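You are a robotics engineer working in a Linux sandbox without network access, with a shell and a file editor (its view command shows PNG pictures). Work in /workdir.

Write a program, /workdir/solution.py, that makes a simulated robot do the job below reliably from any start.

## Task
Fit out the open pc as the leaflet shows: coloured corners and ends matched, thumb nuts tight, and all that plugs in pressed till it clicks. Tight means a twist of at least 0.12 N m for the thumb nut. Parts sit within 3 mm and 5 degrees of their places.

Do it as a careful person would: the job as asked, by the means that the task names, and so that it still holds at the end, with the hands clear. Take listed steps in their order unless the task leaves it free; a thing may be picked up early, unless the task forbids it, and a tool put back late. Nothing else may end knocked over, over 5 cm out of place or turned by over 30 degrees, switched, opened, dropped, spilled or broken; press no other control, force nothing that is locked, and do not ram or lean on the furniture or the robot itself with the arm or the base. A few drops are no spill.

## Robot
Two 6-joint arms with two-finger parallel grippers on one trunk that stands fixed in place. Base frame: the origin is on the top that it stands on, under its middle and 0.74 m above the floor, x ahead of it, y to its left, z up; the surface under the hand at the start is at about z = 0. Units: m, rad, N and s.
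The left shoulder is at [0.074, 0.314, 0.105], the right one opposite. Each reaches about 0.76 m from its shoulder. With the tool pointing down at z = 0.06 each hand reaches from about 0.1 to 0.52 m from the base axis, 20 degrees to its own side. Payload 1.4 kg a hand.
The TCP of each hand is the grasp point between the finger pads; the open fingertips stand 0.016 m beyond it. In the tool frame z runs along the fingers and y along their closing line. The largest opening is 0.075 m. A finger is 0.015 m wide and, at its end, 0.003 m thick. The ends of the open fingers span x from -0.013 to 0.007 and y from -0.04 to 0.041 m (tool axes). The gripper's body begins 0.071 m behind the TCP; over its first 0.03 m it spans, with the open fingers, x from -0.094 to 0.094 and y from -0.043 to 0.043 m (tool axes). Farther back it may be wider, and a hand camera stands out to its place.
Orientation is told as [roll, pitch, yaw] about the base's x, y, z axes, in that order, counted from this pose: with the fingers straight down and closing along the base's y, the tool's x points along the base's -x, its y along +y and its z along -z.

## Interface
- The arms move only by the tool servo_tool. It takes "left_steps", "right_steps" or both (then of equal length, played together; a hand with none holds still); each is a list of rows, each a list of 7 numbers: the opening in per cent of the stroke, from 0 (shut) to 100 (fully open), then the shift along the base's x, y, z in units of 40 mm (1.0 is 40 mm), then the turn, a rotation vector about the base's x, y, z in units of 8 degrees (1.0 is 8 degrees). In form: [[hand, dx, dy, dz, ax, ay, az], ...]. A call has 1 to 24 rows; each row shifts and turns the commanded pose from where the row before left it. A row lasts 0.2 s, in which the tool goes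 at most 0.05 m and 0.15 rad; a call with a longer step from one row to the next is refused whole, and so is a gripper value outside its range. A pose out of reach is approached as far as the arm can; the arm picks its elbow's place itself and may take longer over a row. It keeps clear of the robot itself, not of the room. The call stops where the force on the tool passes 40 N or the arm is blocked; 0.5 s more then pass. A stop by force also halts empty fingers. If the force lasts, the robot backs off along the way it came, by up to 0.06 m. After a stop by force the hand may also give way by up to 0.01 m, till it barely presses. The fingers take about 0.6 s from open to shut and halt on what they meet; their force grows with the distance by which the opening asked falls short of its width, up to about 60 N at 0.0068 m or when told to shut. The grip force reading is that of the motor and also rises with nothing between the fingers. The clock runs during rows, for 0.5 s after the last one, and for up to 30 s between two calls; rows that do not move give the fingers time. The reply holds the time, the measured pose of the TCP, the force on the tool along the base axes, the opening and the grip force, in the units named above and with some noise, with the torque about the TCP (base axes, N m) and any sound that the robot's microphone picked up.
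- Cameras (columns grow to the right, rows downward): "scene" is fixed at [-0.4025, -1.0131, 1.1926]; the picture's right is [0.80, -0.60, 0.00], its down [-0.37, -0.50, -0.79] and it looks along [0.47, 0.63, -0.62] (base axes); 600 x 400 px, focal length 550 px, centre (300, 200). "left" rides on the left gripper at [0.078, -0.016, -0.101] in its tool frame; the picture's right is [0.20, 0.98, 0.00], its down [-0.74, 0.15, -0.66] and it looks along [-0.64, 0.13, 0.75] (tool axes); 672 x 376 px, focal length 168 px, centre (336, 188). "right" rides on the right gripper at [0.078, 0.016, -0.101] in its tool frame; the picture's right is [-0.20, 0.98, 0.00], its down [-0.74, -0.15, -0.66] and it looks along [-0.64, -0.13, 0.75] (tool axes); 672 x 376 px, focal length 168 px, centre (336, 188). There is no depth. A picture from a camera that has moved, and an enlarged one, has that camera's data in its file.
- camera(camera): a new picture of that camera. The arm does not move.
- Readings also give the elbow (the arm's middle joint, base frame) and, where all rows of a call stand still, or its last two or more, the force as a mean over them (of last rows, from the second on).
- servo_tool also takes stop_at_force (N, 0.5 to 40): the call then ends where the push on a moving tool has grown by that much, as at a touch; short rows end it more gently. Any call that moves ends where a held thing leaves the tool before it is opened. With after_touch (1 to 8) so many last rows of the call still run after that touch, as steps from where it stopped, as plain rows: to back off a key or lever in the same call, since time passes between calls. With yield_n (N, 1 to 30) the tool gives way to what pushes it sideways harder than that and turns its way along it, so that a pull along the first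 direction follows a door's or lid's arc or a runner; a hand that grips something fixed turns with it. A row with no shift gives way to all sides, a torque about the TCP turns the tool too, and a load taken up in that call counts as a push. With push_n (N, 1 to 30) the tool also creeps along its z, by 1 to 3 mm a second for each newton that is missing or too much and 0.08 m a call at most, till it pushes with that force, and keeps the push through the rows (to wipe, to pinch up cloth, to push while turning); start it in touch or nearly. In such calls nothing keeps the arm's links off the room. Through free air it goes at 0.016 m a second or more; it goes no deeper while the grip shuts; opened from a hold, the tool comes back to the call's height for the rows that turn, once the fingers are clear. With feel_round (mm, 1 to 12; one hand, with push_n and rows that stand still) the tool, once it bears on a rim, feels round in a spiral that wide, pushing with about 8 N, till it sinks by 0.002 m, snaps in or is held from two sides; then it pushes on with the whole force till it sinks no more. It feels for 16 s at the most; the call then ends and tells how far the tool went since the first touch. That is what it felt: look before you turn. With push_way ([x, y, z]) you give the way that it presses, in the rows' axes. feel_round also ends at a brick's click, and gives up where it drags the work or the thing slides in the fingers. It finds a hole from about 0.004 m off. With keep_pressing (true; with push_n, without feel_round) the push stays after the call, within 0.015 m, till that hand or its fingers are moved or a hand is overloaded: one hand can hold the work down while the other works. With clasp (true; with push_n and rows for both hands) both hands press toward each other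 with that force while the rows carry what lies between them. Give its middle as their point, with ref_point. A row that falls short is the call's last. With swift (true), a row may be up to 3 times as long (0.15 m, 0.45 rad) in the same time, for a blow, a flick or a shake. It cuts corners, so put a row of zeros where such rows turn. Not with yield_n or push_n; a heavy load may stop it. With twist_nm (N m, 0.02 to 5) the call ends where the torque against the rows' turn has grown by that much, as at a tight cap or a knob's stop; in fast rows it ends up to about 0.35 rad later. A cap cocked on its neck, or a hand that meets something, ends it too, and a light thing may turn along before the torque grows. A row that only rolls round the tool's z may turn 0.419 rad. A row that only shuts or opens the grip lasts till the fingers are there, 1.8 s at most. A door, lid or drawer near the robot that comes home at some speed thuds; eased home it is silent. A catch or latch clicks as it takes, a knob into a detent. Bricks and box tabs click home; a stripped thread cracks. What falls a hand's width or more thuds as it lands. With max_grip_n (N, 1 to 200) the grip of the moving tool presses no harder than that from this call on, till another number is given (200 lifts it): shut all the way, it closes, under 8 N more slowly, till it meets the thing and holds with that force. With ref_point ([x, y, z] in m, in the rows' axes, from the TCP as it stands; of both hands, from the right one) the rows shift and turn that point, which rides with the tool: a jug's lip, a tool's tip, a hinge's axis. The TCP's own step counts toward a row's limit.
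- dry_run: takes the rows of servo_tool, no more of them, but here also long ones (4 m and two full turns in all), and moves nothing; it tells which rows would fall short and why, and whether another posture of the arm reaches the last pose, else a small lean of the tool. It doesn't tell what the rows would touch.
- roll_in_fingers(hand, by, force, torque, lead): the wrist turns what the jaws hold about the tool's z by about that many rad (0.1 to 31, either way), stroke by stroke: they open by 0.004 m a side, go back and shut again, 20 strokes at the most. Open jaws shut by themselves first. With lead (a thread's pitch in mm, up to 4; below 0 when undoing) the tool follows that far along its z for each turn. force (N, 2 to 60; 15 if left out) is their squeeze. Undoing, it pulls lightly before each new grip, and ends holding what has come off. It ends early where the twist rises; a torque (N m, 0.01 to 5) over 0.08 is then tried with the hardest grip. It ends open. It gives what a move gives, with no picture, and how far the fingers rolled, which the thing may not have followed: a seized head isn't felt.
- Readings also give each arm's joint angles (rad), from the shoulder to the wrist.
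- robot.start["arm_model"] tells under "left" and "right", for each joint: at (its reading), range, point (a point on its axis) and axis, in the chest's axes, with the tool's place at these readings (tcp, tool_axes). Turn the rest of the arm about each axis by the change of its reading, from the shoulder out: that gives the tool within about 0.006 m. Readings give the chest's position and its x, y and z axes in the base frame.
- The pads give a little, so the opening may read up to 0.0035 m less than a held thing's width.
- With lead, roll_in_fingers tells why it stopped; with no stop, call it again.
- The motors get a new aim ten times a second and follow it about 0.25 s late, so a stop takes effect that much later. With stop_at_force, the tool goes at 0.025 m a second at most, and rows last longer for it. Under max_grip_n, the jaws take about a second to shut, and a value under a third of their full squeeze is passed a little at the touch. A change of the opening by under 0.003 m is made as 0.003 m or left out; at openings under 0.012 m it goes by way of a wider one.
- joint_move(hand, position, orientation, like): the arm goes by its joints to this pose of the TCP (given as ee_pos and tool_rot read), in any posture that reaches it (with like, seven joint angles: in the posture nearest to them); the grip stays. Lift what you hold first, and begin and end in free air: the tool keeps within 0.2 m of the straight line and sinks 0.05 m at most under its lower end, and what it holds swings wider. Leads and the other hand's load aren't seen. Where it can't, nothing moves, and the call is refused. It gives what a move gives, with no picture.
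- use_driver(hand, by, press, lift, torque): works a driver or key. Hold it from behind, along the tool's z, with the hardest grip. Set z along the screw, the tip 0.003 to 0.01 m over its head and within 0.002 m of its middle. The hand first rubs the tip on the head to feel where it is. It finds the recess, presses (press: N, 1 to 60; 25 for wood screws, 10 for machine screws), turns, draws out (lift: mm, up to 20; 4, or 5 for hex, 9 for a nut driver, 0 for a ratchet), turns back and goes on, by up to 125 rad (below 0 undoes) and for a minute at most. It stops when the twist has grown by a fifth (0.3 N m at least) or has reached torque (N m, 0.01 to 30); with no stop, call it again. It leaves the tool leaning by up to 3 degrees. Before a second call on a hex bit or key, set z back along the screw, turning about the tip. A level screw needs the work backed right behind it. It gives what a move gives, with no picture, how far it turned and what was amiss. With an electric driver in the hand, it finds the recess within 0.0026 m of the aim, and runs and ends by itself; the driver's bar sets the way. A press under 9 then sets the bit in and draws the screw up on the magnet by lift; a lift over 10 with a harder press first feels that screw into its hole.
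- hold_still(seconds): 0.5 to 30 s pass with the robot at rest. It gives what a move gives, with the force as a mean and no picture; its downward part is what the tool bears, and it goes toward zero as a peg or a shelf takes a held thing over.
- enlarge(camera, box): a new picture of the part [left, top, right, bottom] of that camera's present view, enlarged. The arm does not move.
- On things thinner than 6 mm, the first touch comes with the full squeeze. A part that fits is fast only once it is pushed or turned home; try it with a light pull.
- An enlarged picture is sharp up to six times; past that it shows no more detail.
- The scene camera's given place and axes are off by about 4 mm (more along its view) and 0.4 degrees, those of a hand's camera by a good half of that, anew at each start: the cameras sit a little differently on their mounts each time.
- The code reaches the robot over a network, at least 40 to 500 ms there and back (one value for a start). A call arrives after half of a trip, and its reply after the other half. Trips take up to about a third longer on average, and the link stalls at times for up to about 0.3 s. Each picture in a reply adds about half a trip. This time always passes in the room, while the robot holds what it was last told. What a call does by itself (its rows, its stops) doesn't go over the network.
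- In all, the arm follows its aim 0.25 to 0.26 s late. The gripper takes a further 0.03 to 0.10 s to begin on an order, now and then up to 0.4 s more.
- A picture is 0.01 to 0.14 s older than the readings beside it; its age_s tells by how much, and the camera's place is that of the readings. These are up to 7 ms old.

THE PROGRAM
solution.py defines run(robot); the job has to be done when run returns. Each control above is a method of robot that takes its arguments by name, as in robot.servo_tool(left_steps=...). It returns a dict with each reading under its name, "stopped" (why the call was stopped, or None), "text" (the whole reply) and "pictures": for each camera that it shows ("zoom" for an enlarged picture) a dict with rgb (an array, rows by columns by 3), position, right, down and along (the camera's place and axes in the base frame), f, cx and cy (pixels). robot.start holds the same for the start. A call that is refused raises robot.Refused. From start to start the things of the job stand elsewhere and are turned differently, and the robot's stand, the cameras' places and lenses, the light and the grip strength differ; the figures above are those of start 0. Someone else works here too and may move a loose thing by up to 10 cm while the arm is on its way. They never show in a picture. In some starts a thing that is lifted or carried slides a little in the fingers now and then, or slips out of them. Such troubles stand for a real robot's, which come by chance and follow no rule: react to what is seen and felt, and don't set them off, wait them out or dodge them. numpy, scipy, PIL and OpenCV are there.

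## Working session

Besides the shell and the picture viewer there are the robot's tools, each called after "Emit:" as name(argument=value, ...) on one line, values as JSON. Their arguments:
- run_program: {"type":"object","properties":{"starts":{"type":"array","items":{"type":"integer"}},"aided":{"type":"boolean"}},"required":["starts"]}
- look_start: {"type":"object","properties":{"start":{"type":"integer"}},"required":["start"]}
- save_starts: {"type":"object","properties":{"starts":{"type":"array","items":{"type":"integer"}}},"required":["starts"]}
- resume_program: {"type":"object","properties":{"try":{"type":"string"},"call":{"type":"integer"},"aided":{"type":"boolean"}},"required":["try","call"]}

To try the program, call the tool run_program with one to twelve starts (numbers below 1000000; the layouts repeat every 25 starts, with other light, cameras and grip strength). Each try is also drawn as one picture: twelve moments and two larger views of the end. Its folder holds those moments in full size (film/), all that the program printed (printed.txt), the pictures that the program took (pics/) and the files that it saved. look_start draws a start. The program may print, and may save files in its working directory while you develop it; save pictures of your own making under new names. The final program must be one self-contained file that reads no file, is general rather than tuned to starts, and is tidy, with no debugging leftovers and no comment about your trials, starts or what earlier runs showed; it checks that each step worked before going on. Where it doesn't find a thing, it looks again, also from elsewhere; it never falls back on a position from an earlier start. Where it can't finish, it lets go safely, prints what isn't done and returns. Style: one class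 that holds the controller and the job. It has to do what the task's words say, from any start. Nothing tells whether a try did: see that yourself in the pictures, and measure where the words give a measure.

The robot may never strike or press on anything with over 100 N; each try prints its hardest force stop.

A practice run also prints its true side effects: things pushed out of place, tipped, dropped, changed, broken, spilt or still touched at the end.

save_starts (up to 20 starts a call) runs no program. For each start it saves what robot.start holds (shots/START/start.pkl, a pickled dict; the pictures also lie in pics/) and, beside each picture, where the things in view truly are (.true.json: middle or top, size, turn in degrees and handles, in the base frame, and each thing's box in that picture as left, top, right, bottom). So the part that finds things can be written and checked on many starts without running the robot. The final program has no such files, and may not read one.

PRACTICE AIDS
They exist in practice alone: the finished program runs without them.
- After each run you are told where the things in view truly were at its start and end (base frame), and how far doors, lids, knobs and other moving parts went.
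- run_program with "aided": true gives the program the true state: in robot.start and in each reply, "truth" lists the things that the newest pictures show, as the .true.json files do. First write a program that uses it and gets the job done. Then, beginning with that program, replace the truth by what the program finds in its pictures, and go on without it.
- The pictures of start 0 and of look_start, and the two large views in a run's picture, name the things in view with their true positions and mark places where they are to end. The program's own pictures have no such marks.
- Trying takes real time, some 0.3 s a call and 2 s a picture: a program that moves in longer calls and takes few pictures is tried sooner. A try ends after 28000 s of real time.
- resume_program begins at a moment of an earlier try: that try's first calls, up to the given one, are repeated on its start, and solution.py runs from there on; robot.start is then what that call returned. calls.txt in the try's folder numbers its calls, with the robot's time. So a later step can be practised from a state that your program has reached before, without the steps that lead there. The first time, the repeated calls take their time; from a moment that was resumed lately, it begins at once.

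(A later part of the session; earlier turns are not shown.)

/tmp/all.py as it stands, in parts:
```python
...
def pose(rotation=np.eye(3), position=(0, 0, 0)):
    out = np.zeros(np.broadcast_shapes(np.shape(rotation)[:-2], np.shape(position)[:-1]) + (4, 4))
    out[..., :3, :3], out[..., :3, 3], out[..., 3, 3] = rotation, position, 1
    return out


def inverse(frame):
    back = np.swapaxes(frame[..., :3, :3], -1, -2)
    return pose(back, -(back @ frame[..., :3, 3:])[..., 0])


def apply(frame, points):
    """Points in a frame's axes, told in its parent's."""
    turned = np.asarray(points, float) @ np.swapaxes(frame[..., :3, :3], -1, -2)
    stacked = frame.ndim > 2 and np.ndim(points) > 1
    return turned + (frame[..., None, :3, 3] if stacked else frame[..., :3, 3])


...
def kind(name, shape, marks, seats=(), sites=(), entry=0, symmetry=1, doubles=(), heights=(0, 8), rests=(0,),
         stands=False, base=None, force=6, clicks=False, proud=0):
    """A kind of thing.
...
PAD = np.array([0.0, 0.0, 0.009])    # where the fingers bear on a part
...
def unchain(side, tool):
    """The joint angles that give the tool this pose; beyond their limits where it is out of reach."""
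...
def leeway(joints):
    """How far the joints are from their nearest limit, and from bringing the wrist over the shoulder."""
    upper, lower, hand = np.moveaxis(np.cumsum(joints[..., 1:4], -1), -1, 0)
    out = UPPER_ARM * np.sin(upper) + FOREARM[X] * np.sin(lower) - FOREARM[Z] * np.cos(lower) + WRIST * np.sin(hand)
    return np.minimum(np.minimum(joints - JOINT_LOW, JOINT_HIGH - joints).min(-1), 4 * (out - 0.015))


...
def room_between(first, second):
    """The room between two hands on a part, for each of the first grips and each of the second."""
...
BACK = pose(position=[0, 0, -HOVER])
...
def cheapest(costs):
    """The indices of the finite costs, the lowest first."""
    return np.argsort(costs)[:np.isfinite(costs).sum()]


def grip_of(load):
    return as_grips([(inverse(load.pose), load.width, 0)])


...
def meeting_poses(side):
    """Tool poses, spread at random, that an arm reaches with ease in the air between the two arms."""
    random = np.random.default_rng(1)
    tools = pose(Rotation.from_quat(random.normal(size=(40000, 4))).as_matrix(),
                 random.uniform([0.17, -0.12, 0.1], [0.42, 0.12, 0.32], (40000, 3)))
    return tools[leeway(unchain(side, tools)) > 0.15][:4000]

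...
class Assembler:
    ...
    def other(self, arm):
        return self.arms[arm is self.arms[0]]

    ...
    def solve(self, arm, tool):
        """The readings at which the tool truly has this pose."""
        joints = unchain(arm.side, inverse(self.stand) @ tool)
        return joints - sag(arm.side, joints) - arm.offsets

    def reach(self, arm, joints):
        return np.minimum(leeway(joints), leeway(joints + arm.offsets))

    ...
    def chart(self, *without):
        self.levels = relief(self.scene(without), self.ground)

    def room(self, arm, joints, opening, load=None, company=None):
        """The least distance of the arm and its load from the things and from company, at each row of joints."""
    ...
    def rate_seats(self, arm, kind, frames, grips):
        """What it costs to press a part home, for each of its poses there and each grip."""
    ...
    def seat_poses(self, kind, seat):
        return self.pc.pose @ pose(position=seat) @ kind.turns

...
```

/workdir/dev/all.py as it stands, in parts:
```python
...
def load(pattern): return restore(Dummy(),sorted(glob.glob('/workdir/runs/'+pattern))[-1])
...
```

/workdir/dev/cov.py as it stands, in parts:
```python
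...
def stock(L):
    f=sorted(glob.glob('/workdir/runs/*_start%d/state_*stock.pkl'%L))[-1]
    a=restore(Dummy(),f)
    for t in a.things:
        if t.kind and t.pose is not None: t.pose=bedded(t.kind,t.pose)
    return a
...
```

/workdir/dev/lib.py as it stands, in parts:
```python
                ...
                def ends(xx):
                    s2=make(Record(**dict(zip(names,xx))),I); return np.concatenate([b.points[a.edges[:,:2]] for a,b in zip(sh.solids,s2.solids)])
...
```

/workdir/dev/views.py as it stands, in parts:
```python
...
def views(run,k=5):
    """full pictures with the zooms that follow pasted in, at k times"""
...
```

```bash
cd /workdir; cat src/g_robot.py; cat exp/dev.py exp/feel.py; cat dev/all.py; cat /tmp/t4.py
```

```text
# ---------------------------------------------------------------- the job

class Trouble(Exception):
    """A step did not go as planned."""


class Assembler:
    """Drives both arms, keeps track of the things on the table and fits the parts into the PC."""

    def __init__(self, robot):
        self.robot = robot
        self.random = np.random.default_rng(0)
        self.arms = [Record(name=name, side=side, offsets=np.zeros(6), play=np.zeros(6), trim=np.zeros(6),
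                            load=None, opening=STROKE, joints=unchain(side, read_pose(robot.start, name)), white=None)
                     for name, side in (("left", 1), ("right", -1))]
        self.clicks = 0    # heard so far, less the pops of what came out again
        self.attempt = None    # the arm last sent to work, and its joint angles there
        self.setbacks = []    # the attempts that failed in the step at hand
        self.note(robot.start)
        for arm in self.arms:
            arm.aim = read_pose(robot.start, arm.name)
            whole = robot.start["pictures"][arm.name]
            arm.given_mount = arm.mount = inverse(arm.aim) @ camera_pose(whole)
            arm.lens = Record(f=whole["f"], centre=np.array([whole["cx"], whole["cy"]]),
                              size=np.array(whole["rgb"].shape[1::-1]))
        self.stand = np.eye(4)
        self.pc = Record(kind=None, shape=pc_shape(), pose=None, astray=False)
        self.kinds = part_kinds()
        self.things = []
        self.fixtures = relief([(fixtures_shape(), np.eye(4))], np.zeros(MAP_SIZE))[..., 0] * np.float32(1e-4)
        self.clutter = np.zeros(MAP_SIZE // 2, np.float32)
        self.ground = self.fixtures
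        self.levels = None

    # ------------------------------------------------------------ where the arms are

    def note(self, reply):
        """Takes in the readings of a reply."""
        for arm in self.arms:
            joints = read_joints(reply, arm.name, arm.side)
            arm.play = np.clip(arm.play - (joints - arm.joints), -PLAY, PLAY)
            arm.joints = joints
            arm.width = reply[arm.name + "_gripper_width"]
            arm.force = np.array(reply[arm.name + "_wrist_force"])
            arm.torque = np.array(reply[arm.name + "_ft_torque"])
        self.clicks += str(reply.get("heard")).count("snap") - str(reply.get("heard")).count("pop")
        return reply

    def other(self, arm):
        return self.arms[arm is self.arms[0]]

    def links(self, arm, joints):
        """Where the arm truly is at these readings."""
        joints = joints + arm.offsets
        links = chain(arm.side, joints + sag(arm.side, joints))
        return Record(tool=self.stand @ links.tool, points=apply(self.stand, links.points))

    def tool(self, arm):
        return self.links(arm, arm.joints + arm.play).tool

    def solve(self, arm, tool):
        """The readings at which the tool truly has this pose."""
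        joints = unchain(arm.side, inverse(self.stand) @ tool)
        return joints - sag(arm.side, joints) - arm.offsets

    def reach(self, arm, joints):
        return np.minimum(leeway(joints), leeway(joints + arm.offsets))

    def displaced(self, arm, tool, shifts):
        """The readings that carry the pads from this pose by each shift; the hand turns where a joint is at its limit."""
        start, tools = self.solve(arm, tool), shifted(tool, shifts)
        low = np.minimum(JOINT_LOW + 0.03 - np.minimum(arm.offsets, 0), start)
        high = np.maximum(JOINT_HIGH - 0.03 - np.maximum(arm.offsets, 0), start)
        joints = np.tile(start, (len(shifts), 1))
        for _ in range(10):
            links, reached = chain(arm.side, joints), self.links(arm, joints).tool
            levers = np.cross(links.axes, apply(links.tool, PAD)[:, None] - links.points)
            slopes = np.concatenate([0.03 * links.axes, levers], -1)
            turns = log_rot(tools[:, :3, :3] @ np.swapaxes(reached[:, :3, :3], 1, 2))
            misses = np.c_[0.03 * turns, apply(tools, PAD) - apply(reached, PAD)][..., None]
            for _ in range(3):
                step = np.linalg.solve(slopes @ np.swapaxes(slopes, 1, 2) + 1e-5 * np.eye(6), slopes @ misses)[..., 0]
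                slopes[np.where(step < 0, joints <= low, joints >= high)] = 0
            joints = np.clip(joints + step / np.maximum(length(step) / 0.15, 1)[:, None], low, high)
        return joints

    def present(self, without=()):
        """All that is known to rest on the table or in the PC."""
        held = [arm.load.part for arm in self.arms if arm.load]
        return [thing for thing in [self.pc] + self.things
                if thing.pose is not None and not any(thing is t for t in [*without, *held])]

    def scene(self, without=()):
        return [(thing.shape, thing.pose) for thing in self.present(without)]

    def chart(self, *without):
        self.levels = relief(self.scene(without), self.ground)

    def room(self, arm, joints, opening, load=None, company=None):
        """The least distance of the arm and its load from the things and from company, at each row of joints."""
        links = self.links(arm, joints)
        hand = hand_skin(arm.side)
        points = hand_points(arm.side, links.tool, opening)
        room = (room_over(self.levels, points, np.where(hand.room > 0, 1, 2.5)) - hand.room).min(-1)
        _, upper, elbow, pitch, wrist, _ = np.moveaxis(links.points[..., None, :], -3, 0)
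        limbs = np.concatenate([elbow + k * (pitch - elbow) for k in np.linspace(0, 1, 6)] + [wrist], -2)
        room = np.minimum(room, room_over(self.levels, limbs).min(-1) - 0.04)
        rough = points[..., hand.room > 3 * MM, :]
        if load:
            carried = apply(links.tool @ load.pose, load.part.shape.skin)
            room = np.minimum(room, room_over(self.levels, carried).min(-1))
            rough = np.concatenate([rough, carried], -2)
        room = np.minimum(room, room_along(upper, elbow, rough).min(-1) - 0.04)
        room = np.minimum(room, 1.5 * room_to_trunk(arm.side, joints, opening))
        if company:
            room = np.minimum(room, self.room_from(company, np.concatenate([points, rough], -2), limbs))
        return room

    def room_from(self, arm, points, limbs):
        """The least distance of each row of points, and of limbs around them, from this arm."""
        links = self.links(arm, arm.joints)
        joints = np.r_[links.points[1:5], [apply(links.tool, [-0.044, 0, -0.1])]]
        bones = list(zip(joints, joints[1:]))
        room = np.min([room_along(a, b, limbs).min(-1) - 0.09 for a, b in bones]
                      + [room_along(a, b, points[..., ::5, :]).min(-1) - 0.055 for a, b in bones[:3]], 0)
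        near = length(points[:, 0] - links.tool[:3, 3]) < 0.35
        if near.any():
            local = apply(inverse(links.tool), points[near])
            beside = room_beside(hand_solids(arm.side, round(arm.width, 3)), local)
            if arm.load:
                beside = np.minimum(beside, room_beside(arm.load.part.shape.bulk, apply(inverse(arm.load.pose), local)))
            room[near] = np.minimum(room[near], beside.min(-1))
        return room

    # ------------------------------------------------------------ moving

    def send(self, arm, aims, rest=0, **options):
        """Commands these read poses, a row each; gives the reply of the last call."""
        aims = np.concatenate([[arm.aim], aims, np.repeat([aims[-1] if len(aims) else arm.aim], rest, 0)])
        moves = gap(aims[:-1], aims[1:])
        counts = np.int32(np.maximum(length(moves[:, :3]) / 0.149, length(moves[:, 3:]) / 0.049)) + 1
        aims = np.concatenate([aims[:1]] + [nudged(aim, np.outer(np.arange(1, count + 1) / count, move))
                                            for aim, move, count in zip(aims, moves, counts)])
        turns = log_rot(aims[1:, :3, :3] @ np.swapaxes(aims[:-1, :3, :3], 1, 2)) / (8 * DEG)
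        shifts = np.diff(aims[:, :3, 3], axis=0) / 0.04
        rows = np.c_[np.full(len(turns), arm.opening / STROKE * 100), shifts, turns]
        for first in range(0, len(rows), 24):
            reply = self.note(self.robot.servo_tool(**{arm.name + "_steps": rows[first:first + 24].tolist()}, **options))
            arm.aim = aims[first:first + 25][-1]
            audit(arm, reply)  #dbg
            reply["halt"] = reply["stopped"] or next((key for key in reply if "out of reach" in key), None)
            if reply["halt"]:
                self.anchor(arm)
                break
        if arm.load and "left the tool" in str(reply["halt"]):
            self.miss_load(arm)
        return reply

    def unhindered(self, arm, reply):
        if reply["halt"]:
            raise Trouble(f"the {arm.name} arm was held up ({reply['halt']})")

    def paced(self, arm, waypoints, pace=1.0):
        """Read poses, a row each, that lead through these joint angles, easing in and out."""
        corners = np.r_[[unchain(arm.side, arm.aim)], waypoints]
        dense = np.concatenate([np.linspace(a, b, 20, endpoint=False) for a, b in zip(corners, corners[1:])]
                               + [corners[-1:]])
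        tools = chain(arm.side, dense).tool
        steps = gap(tools[:-1], tools[1:])
        effort = np.r_[0, np.cumsum(np.maximum(length(steps[:, :3]) / 0.145, length(steps[:, 3:]) / 0.045) + 1e-9)]
        count = max(1, math.ceil(effort[-1] / pace + min(1.5, effort[-1])))
        speeds = np.minimum(1, np.minimum(np.arange(count) + 0.8, count - np.arange(count) - 0.3) / 2)
        speeds = np.minimum(speeds * effort[-1] / speeds.sum(), 1)
        marks = np.cumsum(speeds)
        if marks[-1] < effort[-1] - 1e-6:
            marks = np.linspace(0, effort[-1], count + 1)[1:]
        return chain(arm.side, np.stack([np.interp(marks, effort, column) for column in dense.T], -1)).tool

    def glide(self, arm, waypoints, pace=1.0, rest=0):
        self.unhindered(arm, self.send(arm, self.paced(arm, waypoints, pace), rest))

    def anchor(self, arm):
        """Sets the command to where the hand is, so that it is known from here on."""
        arm.aim = here = chain(arm.side, arm.joints).tool
        angles = Rotation.from_matrix(here[:3, :3] @ DOWNWARD).as_euler("xyz")
        try:
            self.note(self.robot.joint_move(hand=arm.name, position=here[:3, 3].tolist(), orientation=angles.tolist(),
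                                            like=np.insert(arm.joints, 2, 0).tolist()))
            trace('anchored', steps(here, chain(arm.side, arm.joints).tool), 'F', arm.force, level=1.5)  #dbg
        except self.robot.Refused as refusal:
            print(f"The {arm.name} arm stays as it is: {refusal}.")

    def room_for(self, arm, joints):
        """The room that the arm, as it now is, would have at each row of joints."""
        opening = arm.width if arm.load else max(arm.opening, arm.width)
        return self.room(arm, joints, opening, arm.load, self.other(arm))

    def headroom(self, arm, tool):
        """The shift from this pose of the tool, upward or else backward, that gives the arm room to move about."""
        ways = np.r_[[UP], spin(Y, np.array([0, -35, -70, 35]) * DEG)[..., Z] @ -tool[:3, :3].T]
        shifts = (ways[:, None] * np.arange(0, 0.1, 0.01)[:, None]).reshape(-1, 3)
        joints = self.displaced(arm, tool, shifts)
        turned = length(gap(tool, self.links(arm, joints).tool)[:, :3])
        room = self.room_for(arm, joints)
        passable = (leeway(joints) > min(leeway(joints[0]), 0) - 0.01) & (room > min(2 * room[0], room[0], 5 * MM) - 2 * MM)
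        open_way = np.minimum.accumulate(passable.reshape(len(ways), -1), 1)
        worth = np.minimum(room, 0.02) - 0.05 * (3 * length(shifts) - 2 * shifts[:, Z] * ~shifts[:, :2].any(1)) - 0.02 * turned
        return shifts[np.where(open_way.ravel(), worth, -1).argmax()]

    def route(self, arm, goal):
        """Waypoints from here to these joint angles that keep the arm clear, or None; ways are grown from both ends."""
        start = arm.joints
        ends = self.room_for(arm, np.array([start, goal]))
        tips = chain(arm.side, np.array([start, goal])).tool[:, :3, 3]

        def clear(a, b):
            joints = np.linspace(a, b, int(np.abs((b - a) * [2, 2, 2, 1.5, 1, 0.6]).max() / 0.07) + 3)
            away = length(chain(arm.side, joints).tool[:, None, :3, 3] - tips)
            needed = np.minimum(0.022, (ends - 2 * MM + 0.2 * away).min(1))
            if leeway(joints).min() < min(leeway(np.array([a, b])).min(), 0.05) - 0.01:
                return False
            return all((self.room_for(arm, joints[k::3]) >= needed[k::3]).all() for k in range(3))

        if self.reach(arm, goal) < -0.01 or ends[1] < -3 * MM:
            return None
        if clear(start, goal):
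            return [goal]
        leaving, arriving = [[start]], [[goal]]
        for k in range(160):
            own, others = (leaving, arriving) if k % 2 else (arriving, leaving)
            way = own[self.random.integers(len(own)) * (k > 12)]
            lifts = self.random.normal([0, -0.25, 0.1, -0.2, 0, 0], [0.25, 0.2, 0.3, 0.25, 0.25, 0.2], (6, 6))
            vias = way[-1] + lifts * self.random.uniform(0.3, 1.2)
            vias = vias[self.reach(arm, vias) > 0.01]
            via = vias[np.minimum(self.room_for(arm, vias), 0.06).argmax()] if len(vias) else way[-1]
            if len(vias) and clear(way[-1], via):
                own.append(way + [via])
                for rest in [others[0]] + sorted(others[1:], key=lambda rest: length(rest[-1] - via))[:3]:
                    if clear(via, rest[-1]):
                        return (own[-1] + rest[::-1])[::1 if k % 2 else -1][1:]
        return None

    def travel(self, arm, goal, rest=0):
        self.withdraw(arm, self.headroom(arm, self.tool(arm)))
        waypoints = self.route(arm, goal)
        if waypoints is None:
            raise Trouble(f"there is no clear way for the {arm.name} arm")
        self.glide(arm, waypoints, rest=rest)
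        arm.trim = np.zeros(6)

    def visit(self, arm, goal, rest):
        """Goes to these joint angles if there is a clear way within the arm's reach; tells whether it got there."""
        waypoints = self.route(arm, goal)
        if waypoints is None:
            return False
        reply = self.send(arm, self.paced(arm, waypoints), rest)
        if reply["stopped"]:
            self.unhindered(arm, reply)
        return not reply["halt"]

    def posture(self, arm, heading, radius, height, tilt):
        """Joint angles with the hand at this radius and heading (outward is positive) from its shoulder."""
        turn = spin(Z, arm.side * heading)
        place = shoulder(arm.side) * [1, 1, 0] + turn @ [radius, 0, height]
        return unchain(arm.side, pose(turn @ spin(Y, -tilt) @ DOWNWARD, place))

    def parking(self, arm):
        return self.posture(arm, 0.7, 0.18, 0.24, 0.45)

    def park(self, arm):
        goal = self.parking(arm)
        if np.abs(goal - arm.joints).max() > 0.1:
< truncated lines 274-322 >
...ue, linewidth=200)
class Counter:
    def __init__(s, robot, n=0): s.r=robot; s.n=n; s.start=robot.start; s.Refused=robot.Refused; s.t=0; s.truth={}
    def __getattr__(s, k):
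        f=getattr(s.r,k)
        def call(**a):
            s.n+=1
            if s.n>min(CAP): raise Budget('calls')
            r=f(**a); s.t=r.get('time_s',s.t)
            if r.get('heard') and r['heard']!='snap': print('[%d] HEARD'%s.n,r['heard'])
            if r.get('stopped'): print('[%d] STOPPED'%s.n,r['stopped'])
            if 'truth' in r: s.truth=r['truth']
            return r
        return call
def bare(shapes):
    keep=[(s,s.templates) for s in shapes]
    for s in shapes: s.templates={}
    return keep
def save(a, name):
    if not hasattr(a.robot,'n'): return
    d=dict(a.__dict__); d['robot']=d['levels']=None
    keep=bare(list({id(s):s for s in [a.pc.shape]+[k.shape for k in a.kinds]+[t.shape for t in a.things]}.values()))
    open(f'state_{a.robot.n:04d}_{name}.pkl','wb').write(_zl.compress(_pk.dumps((d, a.robot.n)),1))
    for s,t in keep: s.templates=t
def restore(robot, path):
    raw=open(sorted(_gl.glob(path if path[0]=='/' else '/workdir/runs/'+path))[-1],'rb').read()
    d,n=_pk.loads(raw if raw[0]==0x80 else _zl.decompress(raw)); a=Assembler.__new__(Assembler); a.__dict__=d; a.robot=Counter(robot,n); CUR[0]=a
    a.kinds=part_kinds(); new={k.name:k for k in a.kinds+holder_kinds()}; a.pc.shape=pc_shape(); a.pc.kind=None; a.pc.__dict__.setdefault('astray',False)
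    for t in a.things:
        if t.kind: t.kind=tumbled(new[t.kind.name]) if t.kind.leans>1 else new[t.kind.name]; t.shape=t.kind.shape
        t.__dict__.setdefault('last',None); t.__dict__.setdefault('doubted',[]); t.__dict__.setdefault('misses',0); t.__dict__.setdefault('merit',0.3); t.__dict__.setdefault('seat',None)
    for arm in a.arms: arm.__dict__.setdefault('trim',np.zeros(6)); arm.__dict__.setdefault('droop',np.zeros(6))
    for arm in a.arms:
        if arm.load: arm.load.__dict__.setdefault('refused',False); arm.load.__dict__.setdefault('found',0)
    d.setdefault('clicks',0); d['setbacks']=d.get('setbacks') or []; d.setdefault('attempt',None); d.setdefault('clutter',np.where(a.ground>a.fixtures,a.ground,0)[::2,::2])
    a.chart(); return a
def plot(a, name='map.png'):
    im=relief(a.scene(),a.ground)[...,0]/1e4; im=cv2.applyColorMap(np.uint8(np.clip(np.sqrt(im/.1),0,1)*255),cv2.COLORMAP_TURBO)
    y=int((a.pc.pose[1,3]-MAP_LOW[1])/CELL); cv2.imwrite(name,im[90:460,max(0,y-290):y+290][::-1,::-1])
FORCE_MODE=[None]; LEVEL=1.5; CUR=[None]; LOG=[None]; KEEP=True
def trace(*a,level=1):
    if level<=LEVEL: print('[%d]'%(CUR[0].robot.n if CUR[0] and hasattr(CUR[0].robot,'n') else 0),*a)
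AUDIT=[]
def audit(arm,reply):
    if not reply['stopped'] and not any('out of reach' in k for k in reply):
        e=gap(arm.aim,chain(arm.side,arm.joints).tool); _pk.dump((CUR[0].robot.n,arm.side,unchain(arm.side,arm.aim),arm.joints,arm.force,arm.torque,arm.load and arm.load.part.kind.name),open('raw.pk','ab')); AUDIT.append((length(e[3:])/MM,length(e[:3])/DEG))
        trace('audit',np.array(AUDIT[-1]),level=3)
class Budget(Exception): pass
CAP=[10**9,10**9]
def steps(a,b): return gap(a,b)*np.repeat([1/DEG,1/MM],3)
def name_of(shape):
    a=CUR[0]
    return 'pc' if shape is a.pc.shape else next((t.kind.name if t.kind else 'leaflet' for t in a.things if t.shape is shape),None)
def shot(views,shape,frame,others,name):
    n=CUR[0].robot.n
    for k,view in enumerate(views):
        im=(255*(view.rgb/255.)**0.7).astype(np.uint8)
        for p in outline(view,[(s,inverse(view.pose)@f) for s,f in [(shape,frame)]+view.own+others],1500,4).pixels: im[int(p[1]),int(p[0])]=(255,0,255)
        im=np.ascontiguousarray(im[::-1,::-1,::-1]); cv2.putText(im,'%d %s %s'%(n,name,view.arm.name),(4,16),0,0.6,(0,255,255),1); cv2.imwrite('v%04d_%s%d.jpg'%(n,name,k),im,[1,80])
    if KEEP:
        vs=[dict(rgb=cv2.imencode('.jpg',v.rgb,[1,95])[1],pose=v.pose,tool=v.tool,joints=v.joints,white=v.white,f=v.f,centre=v.centre,size=v.size,arm=v.arm.name) for v in views]
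        arms=[dict(joints=x.joints,play=x.play,width=x.width) for x in CUR[0].arms]
        _pk.dump(dict(n=n,name=name,views=vs,arms=arms,shape=name_of(shape),frame=frame,others=[(name_of(s),f) for s,f in others]),open('views.pk','ab'))
def keep_views(a,views,part):
    name='stockviews.pk' if part is None else 'lookviews_%04d_%d.pk'%(a.robot.n,[t is part for t in a.things].index(True))
    _pk.dump([dict(rgb=cv2.imencode('.jpg',v.rgb,[1,93])[1],pose=v.pose,tool=v.tool,joints=v.joints,white=v.white,f=v.f,centre=v.centre,size=v.size,arm=v.arm.name,own=[f for s,f in v.own]) for v in views],open(name,'wb'))
    if part is not None: save(a,'look')
def pick_test(a,name,xy,total):
    parts=[t for t in a.things if t.kind and t.kind.name==name and t.pose is not None]; part=min(parts,key=lambda t:length(t.pose[:2,3]*1e3-xy))
    for t in parts:
        if t is not part: t.kind=Record(**{**vars(t.kind),'name':'spare'})
    CAP[0]=a.robot.n+total; print('== pick',name); k=part.kind
    try: a.persist(lambda: a.advance(k,k.seats[0]) or any(x.load for x in a.arms)); r='held'
    except (Trouble,Budget) as e: r=repr(e)
    CAP[0]=10**9
    return '%s %s at %d/%d; '%(name,r,a.robot.n,len(a.setbacks))
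def job(a, only=None, per=450, total=10**9):
    """All steps not yet done; goes on after a failed one."""
    out=[]; CAP[1]=a.robot.n+total
    for i,k in enumerate(a.kinds):
        for j,seat in enumerate(k.seats):
            there=[t for t in a.things if t.kind and t.kind.name==k.name and t.seat is not None and np.abs(t.seat-seat).max()<.005]
            if (only and (i,j) not in only and i not in only) or (there and (not k.proud or getattr(there[0],'tight',0))): continue
            if a.robot.n>=CAP[1] or any(x.load for x in a.arms): continue
            n=a.robot.n; print('== %d.%d'%(i,j),k.name); CAP[0]=n+per
            try:
                a.persist(a.advance,k,seat); out.append('%d.%d:%d%s'%(i,j,a.robot.n-n,'/%d'%len(a.setbacks) if a.setbacks else ''))
                for t in a.things: t.tight=t.seat is not None
            except Exception as e:
                print('FAILED',k.name,repr(e)); out.append('%d.%d:%s'%(i,j,'CAP' if isinstance(e,Budget) else 'FAIL' if isinstance(e,Trouble) else 'CRASH'))
                if not isinstance(e,(Trouble,Budget)): print(_tb.format_exc()[-1100:])
                CAP[0]=a.robot.n+60; CAP[1]+=60*(a.robot.n>CAP[1]); stop=isinstance(e,Budget) and a.robot.n>CAP[1]-61
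                try: a.let_go()
                except Exception: print(_tb.format_exc()[-600:])
                if stop: CAP[1]=0
            save(a,'after_%d_%d'%(i,j))
    CAP[:]=10**9,10**9
    a.recover()
    print('audit pct 50 90 99', np.percentile(AUDIT,[50,90,99],axis=0).T.ravel())
    return 'RESULT '+' '.join(out)+' calls %d time %.0f cpu %.0f'%(a.robot.n,a.robot.t,_tm.process_time())
def quietly(f):
    old=_sys.stdout; _sys.stdout=open('log.txt','w',1)
    try: r=f()
    except Exception: r=_tb.format_exc()[-900:]; print(r)
    else: print(r)
    _sys.stdout=old; print(r)
def fresh(robot,only=None,**k):
    a=CUR[0]=Assembler(Counter(robot)); a.wake(); a.persist(a.get_ready); plot(a); save(a,'stock')
    print('pc',a.pc.pose[:2,3]*1e3,' '.join('%s %.2f'%(t.kind.name[:4],t.merit) for t in a.things if t.kind))
    return job(a,only,**k)
def which(robot):
    import json
    pos=np.array(robot.start['pictures']['scene']['position'])
    table=json.load(open('/workdir/dev/starts.json'))
    L=min(table,key=lambda k:length(np.array(table[k])-pos))
    return int(L) if length(np.array(table[L])-pos)<2e-4 else None
def known(robot):
    L=which(robot)
    f=sorted(_gl.glob('/workdir/runs/*_start%s/state_*stock.pkl'%L))[-1]
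    a=restore(robot,f); a.robot.n=0; a.start_no=int(L)
    keep=[(arm.given_mount,arm.mount) for arm in a.arms]; a.note(robot.start)
    for arm in a.arms: arm.aim=read_pose(robot.start,arm.name); arm.opening=STROKE
    a.wake()
    for arm,(g,m) in zip(a.arms,keep): arm.given_mount,arm.mount=g,m
    return a
_push_home=Assembler.push_home
def push_home(self, hands, place):
    arm, clicks = hands[0], self.clicks
    load, kind = arm.load, arm.load.part.kind
    if kind.name in ('memory module','disk drive','thumb nut') and not getattr(load.part,'tested',0):
        load.part.tested=1
        seen = self.sight_seat(hands, place)
        big = 1.5 if kind.name=='memory module' else 2.5
        for off,force,rad in (((0,big),8,3),((0,-big),8,3),((0,big),14,4)):
            aim=shifted(seen, seen[:3,:2]@np.array(off)*MM)
            self.steer(arm, holding(load, aim, kind.entry + 0.003), 0.8 * MM, [1, 1, 0.25])
            self.creep(arm, holding(load, aim, -3 * MM), 3 * MM)
            trace('TOUCH', off, steps(seen, self.tool(arm) @ load.pose), 'F', arm.force,'tilt %.0f'%(math.acos(-self.tool(arm)[Z,Z])/DEG))
            t0=self.robot.t
            r=self.send(arm, np.zeros((0,4,4)), 2, push_n=force, feel_round=rad, push_way=[0,0,-1])
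            trace('FELT %.1fs'%(self.robot.t-t0), steps(seen, self.tool(arm) @ load.pose), 'F', arm.force, 'click' if self.clicks>clicks else '', {k:v for k,v in r.items() if k not in('text','pictures') and not k.startswith(('left_','right_','chest'))})
            self.anchor(arm); arm.trim=np.zeros(6)
            if self.clicks>clicks: return seen
            seen = self.sight_seat(hands, place)
            trace('  SEEN', steps(seen, self.tool(arm) @ load.pose))
            self.withdraw(arm,(kind.entry+4*MM-min((inverse(seen)@self.tool(arm)@load.pose)[Z,3],kind.entry))*UP,2)
    return _push_home(self,hands,place)
Assembler.push_home=push_home
Assembler.tighten=lambda s,n: True
def go(robot):
    a=known(robot)
    return job(a,[0,1,(2,0)] if a.start_no in (31,40) else [(6,0),(9,1)],170,300)
def run(robot):
    quietly(lambda: go(robot))
import glob,sys,pickle,json,os,time
exec(compile(''.join(open(f).read() for f in sorted(glob.glob(os.environ.get('SRC','/workdir/src')+'/*.py')))+open('/workdir/exp/dev.py').read(),'/tmp/all.py','exec'))
open('/tmp/all.py','w').write(''.join(open(f).read() for f in sorted(glob.glob(os.environ.get('SRC','/workdir/src')+'/*.py')))+open('/workdir/exp/dev.py').read())
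class Dummy: start=None; Refused=Exception
def load(pattern): return restore(Dummy(),sorted(glob.glob('/workdir/runs/'+pattern))[-1])
def draw(view,scene,most=3000,im=None,gamma=0.7,spacing=3,col=(255,0,255)):
    im=(255*(view.rgb/255.)**gamma).astype(np.uint8) if im is None else im
    for p in outline(view,[(s,inverse(view.pose)@f) for s,f in scene],most,spacing).pixels: im[int(p[1]),int(p[0])]=col
    return im
def grid(ims,cols=3,name='/tmp/b.png',sc=1):
    ims=list(ims)
    while len(ims)%cols: ims.append(0*ims[0])
    im=np.vstack([np.hstack(ims[i:i+cols]) for i in range(0,len(ims),cols)])
    cv2.imwrite(name,(im if sc==1 else cv2.resize(im,None,fx=sc,fy=sc,interpolation=cv2.INTER_AREA))[...,::-1])
def truth(start):
    T=[]
    for f in glob.glob(f'/workdir/shots/{start%25}/pics/*.true.json'):
        T+=[t for t in json.load(open(f))['things'] if not any(u['name']==t['name'] and u['centre']==t['centre'] for u in T)]
    return T
def check(a,start):
    T=truth(start); out=[]; P=[t for t in a.things if t.kind and t.pose is not None]
    A=[];B=[]
    for t in P:
        c=[u['centre'] for u in T if u['name'].endswith(t.kind.name)]; m=apply(t.pose,t.shape.middle)
        if c and length(np.array(c)-m).min()<.05: A.append(m); B.append(c[length(np.array(c)-m).argmin()])
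    A=np.array(A);B=np.array(B); s=least_squares(lambda x:(apply(pose(spin(Z,x[0]),[x[1],x[2],0]),A)-B).ravel(),[0,0,0],loss='soft_l1',f_scale=.003).x; W=pose(spin(Z,s[0]),[s[1],s[2],0])
    for t in a.things:
        if not t.kind: out.append('leaf%s'%np.round((inverse(a.pc.pose)@t.pose)[:2,3]*1e3)); continue
        if t.pose is None: out.append(t.kind.name[:4]+' NONE'); continue
        c=[u['centre'] for u in T if u['name'].endswith(t.kind.name)]; m=apply(W@t.pose,t.shape.middle); e=length(np.array(c)-m).min()*1e3 if c else 999
        if 'holder' in t.kind.name: out.append('%s %d'%(t.kind.name[:4],math.atan2(t.pose[1,0],t.pose[0,0])/DEG)); continue
        if e>7 or t.seen.merit<.15: out.append('%s %.2f %s'%(t.kind.name[:4],t.seen.merit,'%.0f'%e if e<30 else np.round(m*1e3)))
    print(start,' | '.join(out))
def shots(run,lo=0,hi=1e9,name=None):
    f=open(sorted(glob.glob('/workdir/runs/'+run))[-1]+'/views.pk','rb')
    while True:
        try: d=pickle.load(f)
        except EOFError: return
        if d['n']>hi: return
        if d['n']>=lo and (name is None or d['name']==name): yield d
_ST={}
def unshot(run,d):
    """views, shape name, frame and others of a kept shot"""
    if run not in _ST: _ST[run]=load(run+'/state_*stock.pkl')
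    a=CUR[0]=_ST[run]
    for arm,s in zip(a.arms,d['arms']): arm.__dict__.update(s)
    S={'pc':a.pc.shape,'leaflet':leaflet_shape(),**{k.name:k.shape for k in a.kinds+_HK}}
    V=[]
    for v in d['views']:
        v=Record(**v); v.arm=a.arms[v.arm=='right']; v.rgb=cv2.imdecode(v.rgb,1); v.own=a.robot_scene(v.arm,v.tool); V.append(v)
    if len(V)>1: V[1].own[1]=(V[1].own[1][0],V[0].tool)
    return V,[(S[n],f) for n,f in d['others'] if n in S]
_HK=holder_kinds()
exec(open('/workdir/dev/all.py').read())
import time
a=load('043_start26/state_*stock.pkl'); k=a.kinds[6]; seat=k.seats[0]
part=[t for t in a.things if t.kind and t.kind.name==k.name][0]
def desc(g): 
    p=apply(g.pose,PAD)*1e3; return 'pad %s z %s y %s w %.0f'%(p,g.pose[:3,2],g.pose[:3,1],g.width*1e3)
om=Assembler.meeting
def meeting(s,giver,held,grip):
    r=om(s,giver,held,grip)
    if V: print('   meet',giver.name,desc(grip),r is not None)
    return r
Assembler.meeting=meeting; V=1
for step in range(4):
    t=time.time(); p=a.plan(part,seat); print('t %.1f'%(time.time()-t))
    if p.then.func.__name__!='hand_over': break
    giver,j,grip=p.then.args; print('hold',desc(p.grip),'->',desc(grip))
    giver.load=None; a.other(giver).load=Record(part=part,pose=inverse(grip.pose),width=grip.width,sure=True,refused=False,found=1)
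    for x in a.arms: x.joints=a.parking(x)
print('----')
f=open('/workdir/runs/044_start26/views.pk','rb')
while True:
    try: r=pickle.load(f)
    except EOFError: break
    if r['name']=='load' and r['n'] in (29,55,82,105):
        v=r['views'][0]; lp=inverse(v['tool'])@r['frame']; x=a.arms[v['arm']=='right']; a.other(x).load=None
        x.load=Record(part=part,pose=lp,width=0.0066,sure=True,refused=False,found=1)
        print(r['n'],x.name,'hold',desc(grip_of(x.load)[0]))
        p=a.plan(part,seat); print('  ->',desc(p.then.args[2]))
        if r['n']==55:
            a.chart(part); ends=a.rate_seats(a.arms[1],k,a.seat_poses(k,seat),k.grips).min(0); ok=cheapest(ends); room=room_between(grip_of(x.load),k.grips[ok])[0]
            print(len(ok)); 
            for i in np.argsort(-room)[:8]: print('   room %.1f end %.1f'%(room[i]*1e3,ends[ok[i]]),desc(k.grips[ok[i]]))
```

```bash
cd /workdir; cp -r src src_c12; cat src/e_arm.py | sed -n 1,237p | cut -c1-170
```

```text
# ---------------------------------------------------------------- the arms

JOINT_LOW = np.array([-2.583, -1.536, 0.45, -1.536, 0.3, -2.059])
JOINT_HIGH = np.array([3.019, 2.059, 3.054, 1.536, 2.84, 2.059])
STIFFNESS = np.array([80, 80, 80, 10, 10, 10])    # N m for each rad by which a joint trails its command
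MOST_LEAD = np.array([0.19, 0.19, 0.19, 0.32, 0.4, 0.4])    # beyond which the robot takes an arm to be blocked
FRICTION = np.array([0.5, 0.9, 1.2, 0.11, 0.08, 0.1])    # N m
PLAY = np.array([2, 0.4, 0.2, 0.2, 0.4, 0.3]) * 1e-3    # how far each link trails its motor
SAG = np.array([0, 0, 0, 0.054, 0.054, 0.054])    # rad for each m of lever of the gripper's weight
UPPER_ARM, FOREARM, WRIST = 0.264, (0.245, 0.0, 0.06), 0.074
TCP_FROM_WRIST = np.array([0.044, 0.0, 0.1662])
STROKE = 0.075
TIP = 0.016    # from the TCP to the fingertips
PAD = np.array([0.0, 0.0, 0.009])    # where the fingers bear on a part
SLACK = 0.005    # between each open finger and a part


def shoulder(side):
    return np.array([0.06, 0.3 * side, 0.105])


def chain(side, joints):
    """The tool's pose at these joint angles, with a point on each joint's axis and that axis."""
    q = np.moveaxis(joints, -1, 0)
    turn = spin(Z, -side * q[0])
    points = [shoulder(side) + 0 * turn[..., X], shoulder(side) + 0.02 * turn[..., X]]
    axes = [-side * turn[..., Z]] + [turn[..., Y]] * 3
    for angle, link in ((q[1], (0, 0, UPPER_ARM)), (q[2] - math.pi / 2, FOREARM),
                        (q[3] - math.pi / 2, (0, 0, -WRIST))):
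        turn = turn @ spin(Y, angle)
        points.append(points[-1] + turn @ link)
    axes.append(side * turn[..., X])
    turn = turn @ spin(X, side * (q[4] - math.pi / 2)) @ spin(Z, side * q[5])
    axes.append(side * turn[..., Z])
    turn = turn @ DOWNWARD
    return Record(tool=pose(turn, points[-1] + turn @ TCP_FROM_WRIST),
                  points=np.stack(points + points[-1:], -2), axes=np.stack(axes, -2))


def unchain(side, tool):
    """The joint angles that give the tool this pose; beyond their limits where it is out of reach."""
    wrist = tool[..., :3, 3] - tool[..., :3, :3] @ TCP_FROM_WRIST - shoulder(side)
    heading = np.arctan2(wrist[..., Y], wrist[..., X])
    turn = spin(Z, -heading) @ tool[..., :3, :3] @ DOWNWARD
    pitch = np.arctan2(turn[..., 0, 2], turn[..., 2, 2])
    lean = -np.arcsin(np.clip(turn[..., 1, 2], -1, 1))
    roll = np.arctan2(turn[..., 1, 0], turn[..., 1, 1])
    out = length(wrist[..., :2]) - 0.02 + WRIST * np.sin(pitch)
    up = wrist[..., Z] + WRIST * np.cos(pitch)
    lower = length(FOREARM)
    cosine = (out ** 2 + up ** 2 - UPPER_ARM ** 2 - lower ** 2) / (2 * UPPER_ARM * lower)
    bend = np.arccos(np.clip(cosine, -1, 1))
    second = np.arctan2(out, up) - np.arctan2(lower * np.sin(bend), UPPER_ARM + lower * np.cos(bend))
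    third = bend + math.atan2(FOREARM[Z], FOREARM[X])
    return np.stack([-side * heading, second, third, pitch + math.pi - second - third,
                     math.pi / 2 + side * lean, side * roll], -1)


def sag(side, joints):
    links = chain(side, joints)
    lever = apply(links.tool, [-0.035, 0, -0.11])[..., None, :] - links.points
    return SAG * (links.axes * np.cross(lever, -UP)).sum(-1)


def deflection(side, joints, force):
    """How far the command must lead the joints for the pads to exert this force."""
    links = chain(side, joints)
    return np.cross(links.axes, apply(links.tool, PAD)[..., None, :] - links.points) @ force / STIFFNESS


def leeway(joints):
    """How far the joints are from their nearest limit, and from bringing the wrist over the shoulder."""
    upper, lower, hand = np.moveaxis(np.cumsum(joints[..., 1:4], -1), -1, 0)
    out = UPPER_ARM * np.sin(upper) + FOREARM[X] * np.sin(lower) - FOREARM[Z] * np.cos(lower) + WRIST * np.sin(hand)
    return np.minimum(np.minimum(joints - JOINT_LOW, JOINT_HIGH - joints).min(-1), 4 * (out - 0.015))


def read_pose(reply, hand):
    rotation = Rotation.from_euler("xyz", reply[hand + "_tool_rot"]).as_matrix() @ DOWNWARD
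    return pose(rotation, reply[hand + "_ee_pos"])


def read_joints(reply, hand, side):
    """The joint angles, with the last digits that the tool's place adds to them."""
    joints = np.delete(reply[hand + "_joint angles"], 2)
    links = chain(side, joints)
    levers = np.cross(links.axes, links.tool[:3, 3] - links.points)
    miss = reply[hand + "_ee_pos"] - links.tool[:3, 3]
    return joints + levers @ np.linalg.solve(levers.T @ levers + 0.01 * np.eye(3), miss)


def camera_pose(picture):
    return pose(axes_from(picture["along"], picture["down"]), picture["position"])


def finger_solids(side, opening):
    """A finger in the tool's axes, from sections of z, far edge, inner face and outer face."""
    sections = [(16, -5.7, 0, 2.4), (-14, -31.8, 0.9, 8.5), (-50, -63.7, 3.2, 23.7), (-62, -94, 3.5, 27),
                (-71, -94, 3.5, 27)]
    rings = [[(x, side * (opening / MM / 2 + y), z) for x in (6.3, far) for y in faces]
             for z, far, *faces in sections]
    return [hull("finger", a + b) for a, b in zip(rings, rings[1:])]


@functools.lru_cache(64)
def fingers_shape(opening):
    return body(finger_solids(1, opening)[:2] + finger_solids(-1, opening)[:2])


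def palm_solids(side):
    """The gripper's body, its motor, and the camera on its stalk."""
    y = -18 * side
    stalk = [(x, v + dv, z + dz) for x, v, z in ((-20, 0, -130), (80, y, -116)) for dv, dz in 7 * np.array(SIGNS)]
    return (box("finger", (-94, 7), (-43, 43), (-101, -71)) + rod("finger", -44, 0, [(-200, 32), (-101, 32)], 8)
            + box("finger", (-92, -60), (-20, 20), (-125, -101)) + [hull("finger", stalk)]
            + box("finger", (72, 110), span(y, 17), (-132, -94)))


@functools.lru_cache(64)
def hand_solids(side, opening):
    return finger_solids(1, opening) + finger_solids(-1, opening) + palm_solids(side)


@functools.lru_cache(8)
def hand_shape(side, opening):
    return body(hand_solids(side, opening))


@functools.lru_cache(2)
def hand_skin(side):
    """Points on the shut hand, how they move as it opens, and how much room each needs around it."""
    groups = [(skin(finger_solids(way, 0)[part], spacing), way, room) for way in (1, -1)
              for part, spacing, room in ((slice(0, 1), 4 * MM, 0), (slice(1, 2), 9 * MM, 2 * MM),
                                          (slice(2, 4), 16 * MM, 5 * MM))]
    groups.append((skin(palm_solids(side), 20 * MM), 0, 8 * MM))
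    return Record(points=np.concatenate([g[0] for g in groups]),
                  opens=np.concatenate([np.tile([0, g[1] / 2, 0], (len(g[0]), 1)) for g in groups]),
                  room=np.concatenate([np.full(len(g[0]), g[2]) for g in groups]))


@functools.lru_cache(1)
def fixtures_shape():
    """What belongs to the robot and stands on the table: the arms' feet and the camera mast."""
    solids = rod("any", 0, 0, [(0, 50), (75, 50)]) + box("any", (-200, 15), (-25, 25), (0, 600))
    for y in (-300, 300):
        solids += rod("any", 60, y, [(0, 45), (145, 45)]) + box("any", (22, 98), span(y, 102), (0, 6))
    return body(solids)


@functools.lru_cache(4)
def bone_shape(extent):
    return body(rod("any", 0, 0, [(-20, 38), (extent / MM + 20, 38)], 6))


def arm_scene(links):
    """The arm's links as shapes with poses."""
    return [(bone_shape(round(length(end - start), 3)), pose(axes_from(end - start, [1, 2, 3]), start))
            for start, end in zip(links.points[1:4], links.points[2:5])]


@functools.lru_cache(1)
def hand_grids():
    """Tables of the distance from a finger and from the palm: their first points, their steps and their values."""
    grids = []
    for solids, low, high, step in ((finger_solids(1, 0), (-110, -15, -86), (22, 42, 31), (1, 0.5, 1)),
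                                    (palm_solids(1) + palm_solids(-1), (-120, 0, -225), (136, 70, -45), (2, 2, 2))):
        points = np.stack(np.meshgrid(*map(np.arange, low, high, step), indexing="ij"), -1) * MM
        grids.append((np.float32(low) * MM, np.float32(step) * MM, np.array([room_beside(solids, row) for row in points])))
    return grids


def room_to_hand(points, opening):
    """How far points in the tool's axes are from a hand with this opening; true up to 15 mm."""
    x, y, z = np.moveaxis(points, -1, 0)
    rooms = []
    for (low, step, values), across in zip(hand_grids(), (np.abs(y) - opening / 2, np.abs(y))):
        i, j, k = (np.clip((own - low[n]) / step[n] + 0.5, 0, values.shape[n] - 1).astype(np.int32)
                   for n, own in enumerate((x, across, z)))
        rooms.append(values[i, j, k])
    return np.minimum(*rooms)


def grips_of(shape, sites, turns):
    """The ways to hold a part: the tool's pose in the part's axes and the width between the fingers."""
    points = skin(shape.solids, 3 * MM)
    grips = []
    for place in sites:
        along = spin(place.axis, np.arange(0, 360, 7.5) * DEG)[..., (place.axis + 1) % 3]
        for across in np.outer([1, -1], np.eye(3)[place.axis]):
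            tools = pose(axes_from(along, across), place.point + along * (place.depth - TIP))
            room = np.minimum(*[room_to_hand(apply(inverse(tools), points), place.width + spare) for spare in (2 * MM, 2 * SLACK)])
            grips += [(tool, place.width, place.cost) for tool in tools[room.min(-1) > 0]]
    return as_grips([(turn @ tool, *rest) for turn in turns for tool, *rest in grips])


def as_grips(rows):
    """Grips from rows of pose, width and cost; each also gets the pose and the opening in which the fingers close."""
    fields = [("pose", float, (4, 4)), ("width", float), ("cost", float), ("approach", float, (4, 4)), ("opening", float)]
    return np.array([(*row, row[0], min(row[1] + 2 * SLACK, STROKE)) for row in rows], fields).view(np.recarray)


def fingertips(openings):
    """The corners of the fingertips in the tool's axes."""
    return np.array(SIGNS) @ np.eye(3)[:2] * np.stack(np.broadcast_arrays(0.006, np.divide(openings, 2), 0), -1)[..., None, :] + TIP * UP


def hand_points(side, tools, openings):
    hand = hand_skin(side)
    return apply(tools, hand.points + hand.opens * np.asarray(openings)[..., None, None])


def room_to_trunk(side, joints, opening):
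    """How far an arm is from where the robot halts it, lest it meet its own upper arm, an arm's foot or the mast."""
    links, hand = chain(side, joints), hand_skin(side)
    chosen = np.nonzero(hand.points[:, Z] < MM)[0][::3]
    points = apply(links.tool, hand.points[chosen] + hand.opens[chosen] * np.max(opening))
    room = room_along(links.points[..., 1:2, :], links.points[..., 2:3, :], points) - 0.049
    room = np.minimum(room, room_along(np.array([0.034, 0, 0]), np.array([-0.26, 0, 0.6]), points) - 0.041)
    points = np.abs(np.abs(points) * [0, 1, 0] + points * [1, 0, 1] - shoulder(1) * [1, 1, 0])
    room = np.minimum(room, room_along(0 * UP, 0.11 * UP, points) - 0.062)
    room = np.minimum(room, length(np.maximum(points - [0.007, 0.076, 0.044], 0)) - 0.039)
    room += 0.013 * (hand.points[chosen, X] > 0.02)
    return np.minimum(room.min(-1), length(links.points[..., 2, :2]) - 0.085) - 0.009


def room_between(first, second):
    """The room between two hands on a part, for each of the first grips and each of the second."""
    hand = hand_skin(1)
    room = np.full((len(first), len(second)), np.inf)
    for stride, slack in ((9, 0), (1, 0), (1, 2 * SLACK)):
        pairs = np.argwhere(room > 0)
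        for i, j in (batch.T for batch in np.array_split(pairs, len(pairs) // (100 * stride) + 1)):
            points = hand.points[::stride] + hand.opens[::stride] * (second.width[j, None, None] + slack)
            apart = room_to_hand(apply(inverse(first.pose[i]) @ second.pose[j], points), first.width[i, None] + slack)
            room[i, j] = np.minimum(room[i, j], (apart - hand.room[::stride]).min(-1))
    return room
```

```bash
cd /workdir; cat > /tmp/t5.py <<'E'
exec(open('/workdir/dev/all.py').read())
import time
a=load('043_start26/state_*stock.pkl'); k=a.kinds[6]; seat=k.seats[0]
part=[t for t in a.things if t.kind and t.kind.name==k.name][0]
def desc(g): 
    p=apply(g.pose,PAD)*1e3; return 'pad %s z %s y %s w %.0f'%(p,g.pose[:3,2],g.pose[:3,1],g.width*1e3)
f=open('/workdir/runs/044_start26/views.pk','rb')
while True:
    r=pickle.load(f)
    if r['name']=='load' and r['n']==55: break
v=r['views'][0]; lp=inverse(v['tool'])@r['frame']; x=a.arms[v['arm']=='right']; a.other(x).load=None
x.load=Record(part=part,pose=lp,width=0.0066,sure=True,refused=False,found=1)
held=grip_of(x.load)[0]; print(x.name,desc(held))
a.chart(part); ends=a.rate_seats(a.arms[1],k,a.seat_poses(k,seat),k.grips).min(0); ok=cheapest(ends); room=room_between(grip_of(x.load),k.grips[ok])[0]
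random=np.random.default_rng(1)
N=200000
tools=pose(Rotation.from_quat(random.normal(size=(N,4))).as_matrix(),random.uniform([0.1,-0.3,0.08],[0.5,0.3,0.45],(N,3)))
giver=x; taker=a.other(x)
tools=tools[leeway(unchain(giver.side,tools))>0.08]; print(len(tools))
for i in np.argsort(-room)[[0,3,8,20,40]]:
    grip=k.grips[ok[i]]; print('room %.1f end %.1f'%(room[i]*1e3,ends[ok[i]]),desc(grip))
    for T in (meeting_poses(giver.side),tools):
        theirs=T@inverse(held.pose)@grip.pose
        joints=[a.solve(arm,np.stack([own,own@BACK],1)) for arm,own in ((giver,T),(taker,theirs))]
        ease=np.minimum(a.reach(giver,joints[0]),a.reach(taker,joints[1])).min(1)
        good=np.argsort(0.6*T[:,Z,3]-np.minimum(ease,.3)); good=good[ease[good]>.08][:60]
        res=[]
        for kk in good:
            row=[]
            for arm,own,others,width,across in ((giver,*joints,held.width,grip.width),(taker,*joints[::-1],grip.width,held.width)):
                row+=[a.room(arm,own[kk],width).min(), a.room(arm,own[kk],width,None,Record(**{**vars(a.other(arm)),'joints':others[kk,0],'load':None,'width':across})).min()]
            res.append(row)
        res=np.array(res).reshape(-1,4); okk=(res>[.025,.002,.025,.002])
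        print('   n',(ease>.08).sum(),'best ease %.2f'%ease.max(),'pass',okk.sum(0),okk.all(1).sum(),'first',np.nonzero(okk.all(1))[0][:3],'median',np.median(res,0)*1e3 if len(res) else '', T[good[okk.all(1)]][:1,:3,3])
E
python3 /tmp/t5.py
```

```text
left pad [-16.7   0.1  22.9] z [ 1.  -0.   0.2] y [0. 1. 0.] w 7
18788
room 12.0 end 0.8 pad [20.  0. 25.] z [ 0.  0. -1.] y [0. 1. 0.] w 7
   n 482 best ease 0.66 pass [21 38 55 60] 19 first [14 16 24] median [10.  10.  63.7 21.2] [[0.2 0.  0.1]]
   n 1362 best ease 0.73 pass [ 9 24 34 51] 2 first [49 55] median [-5.7 -5.7 29.3 21.2] [[ 0.4 -0.2  0.1]]
room 12.0 end 4.2 pad [48.  0. 25.] z [ 0.  0. -1.] y [0. 1. 0.] w 7
   n 496 best ease 0.67 pass [18 38 46 55] 13 first [24 32 35] median [10.  10.  47.2 47.2] [[ 0.2 -0.   0.1]]
   n 1366 best ease 0.75 pass [10 24 21 39] 0 first [] median [-5.7 -5.7 15.3 15.3] []
room 1.0 end 0.6 pad [-0.1  0.  25. ] z [-0.1  0.  -1. ] y [0. 1. 0.] w 7
   n 412 best ease 0.67 pass [19  0 57  0] 0 first [] median [ 9.4  0.9 74.3  1.1] []
   n 1146 best ease 0.72 pass [ 4  0 46  0] 0 first [] median [-7.  -7.  42.1  1.1] []
room -4.7 end 3.1 pad [-48.   0.  25.] z [ 0.  0. -1.] y [0. 1. 0.] w 7
   n 427 best ease 0.60 pass [27  0 60  0] 0 first [] median [ 20.5  -2.5 101.6  -4.9] []
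   n 1319 best ease 0.69 pass [ 4  0 56  0] 0 first [] median [-7.  -7.  66.8 -4.9] []
room -27.6 end 9.1 pad [-19.4   0.   25.2] z [ 0.6  0.  -0.8] y [0. 1. 0.] w 7
   n 462 best ease 0.72 pass [41  0 59  0] 0 first [] median [ 40.   -8.7  79.9 -21.8] []
   n 1712 best ease 0.85 pass [15  0 50  0] 0 first [] median [  2.8  -8.7  55.1 -21.8] []
```

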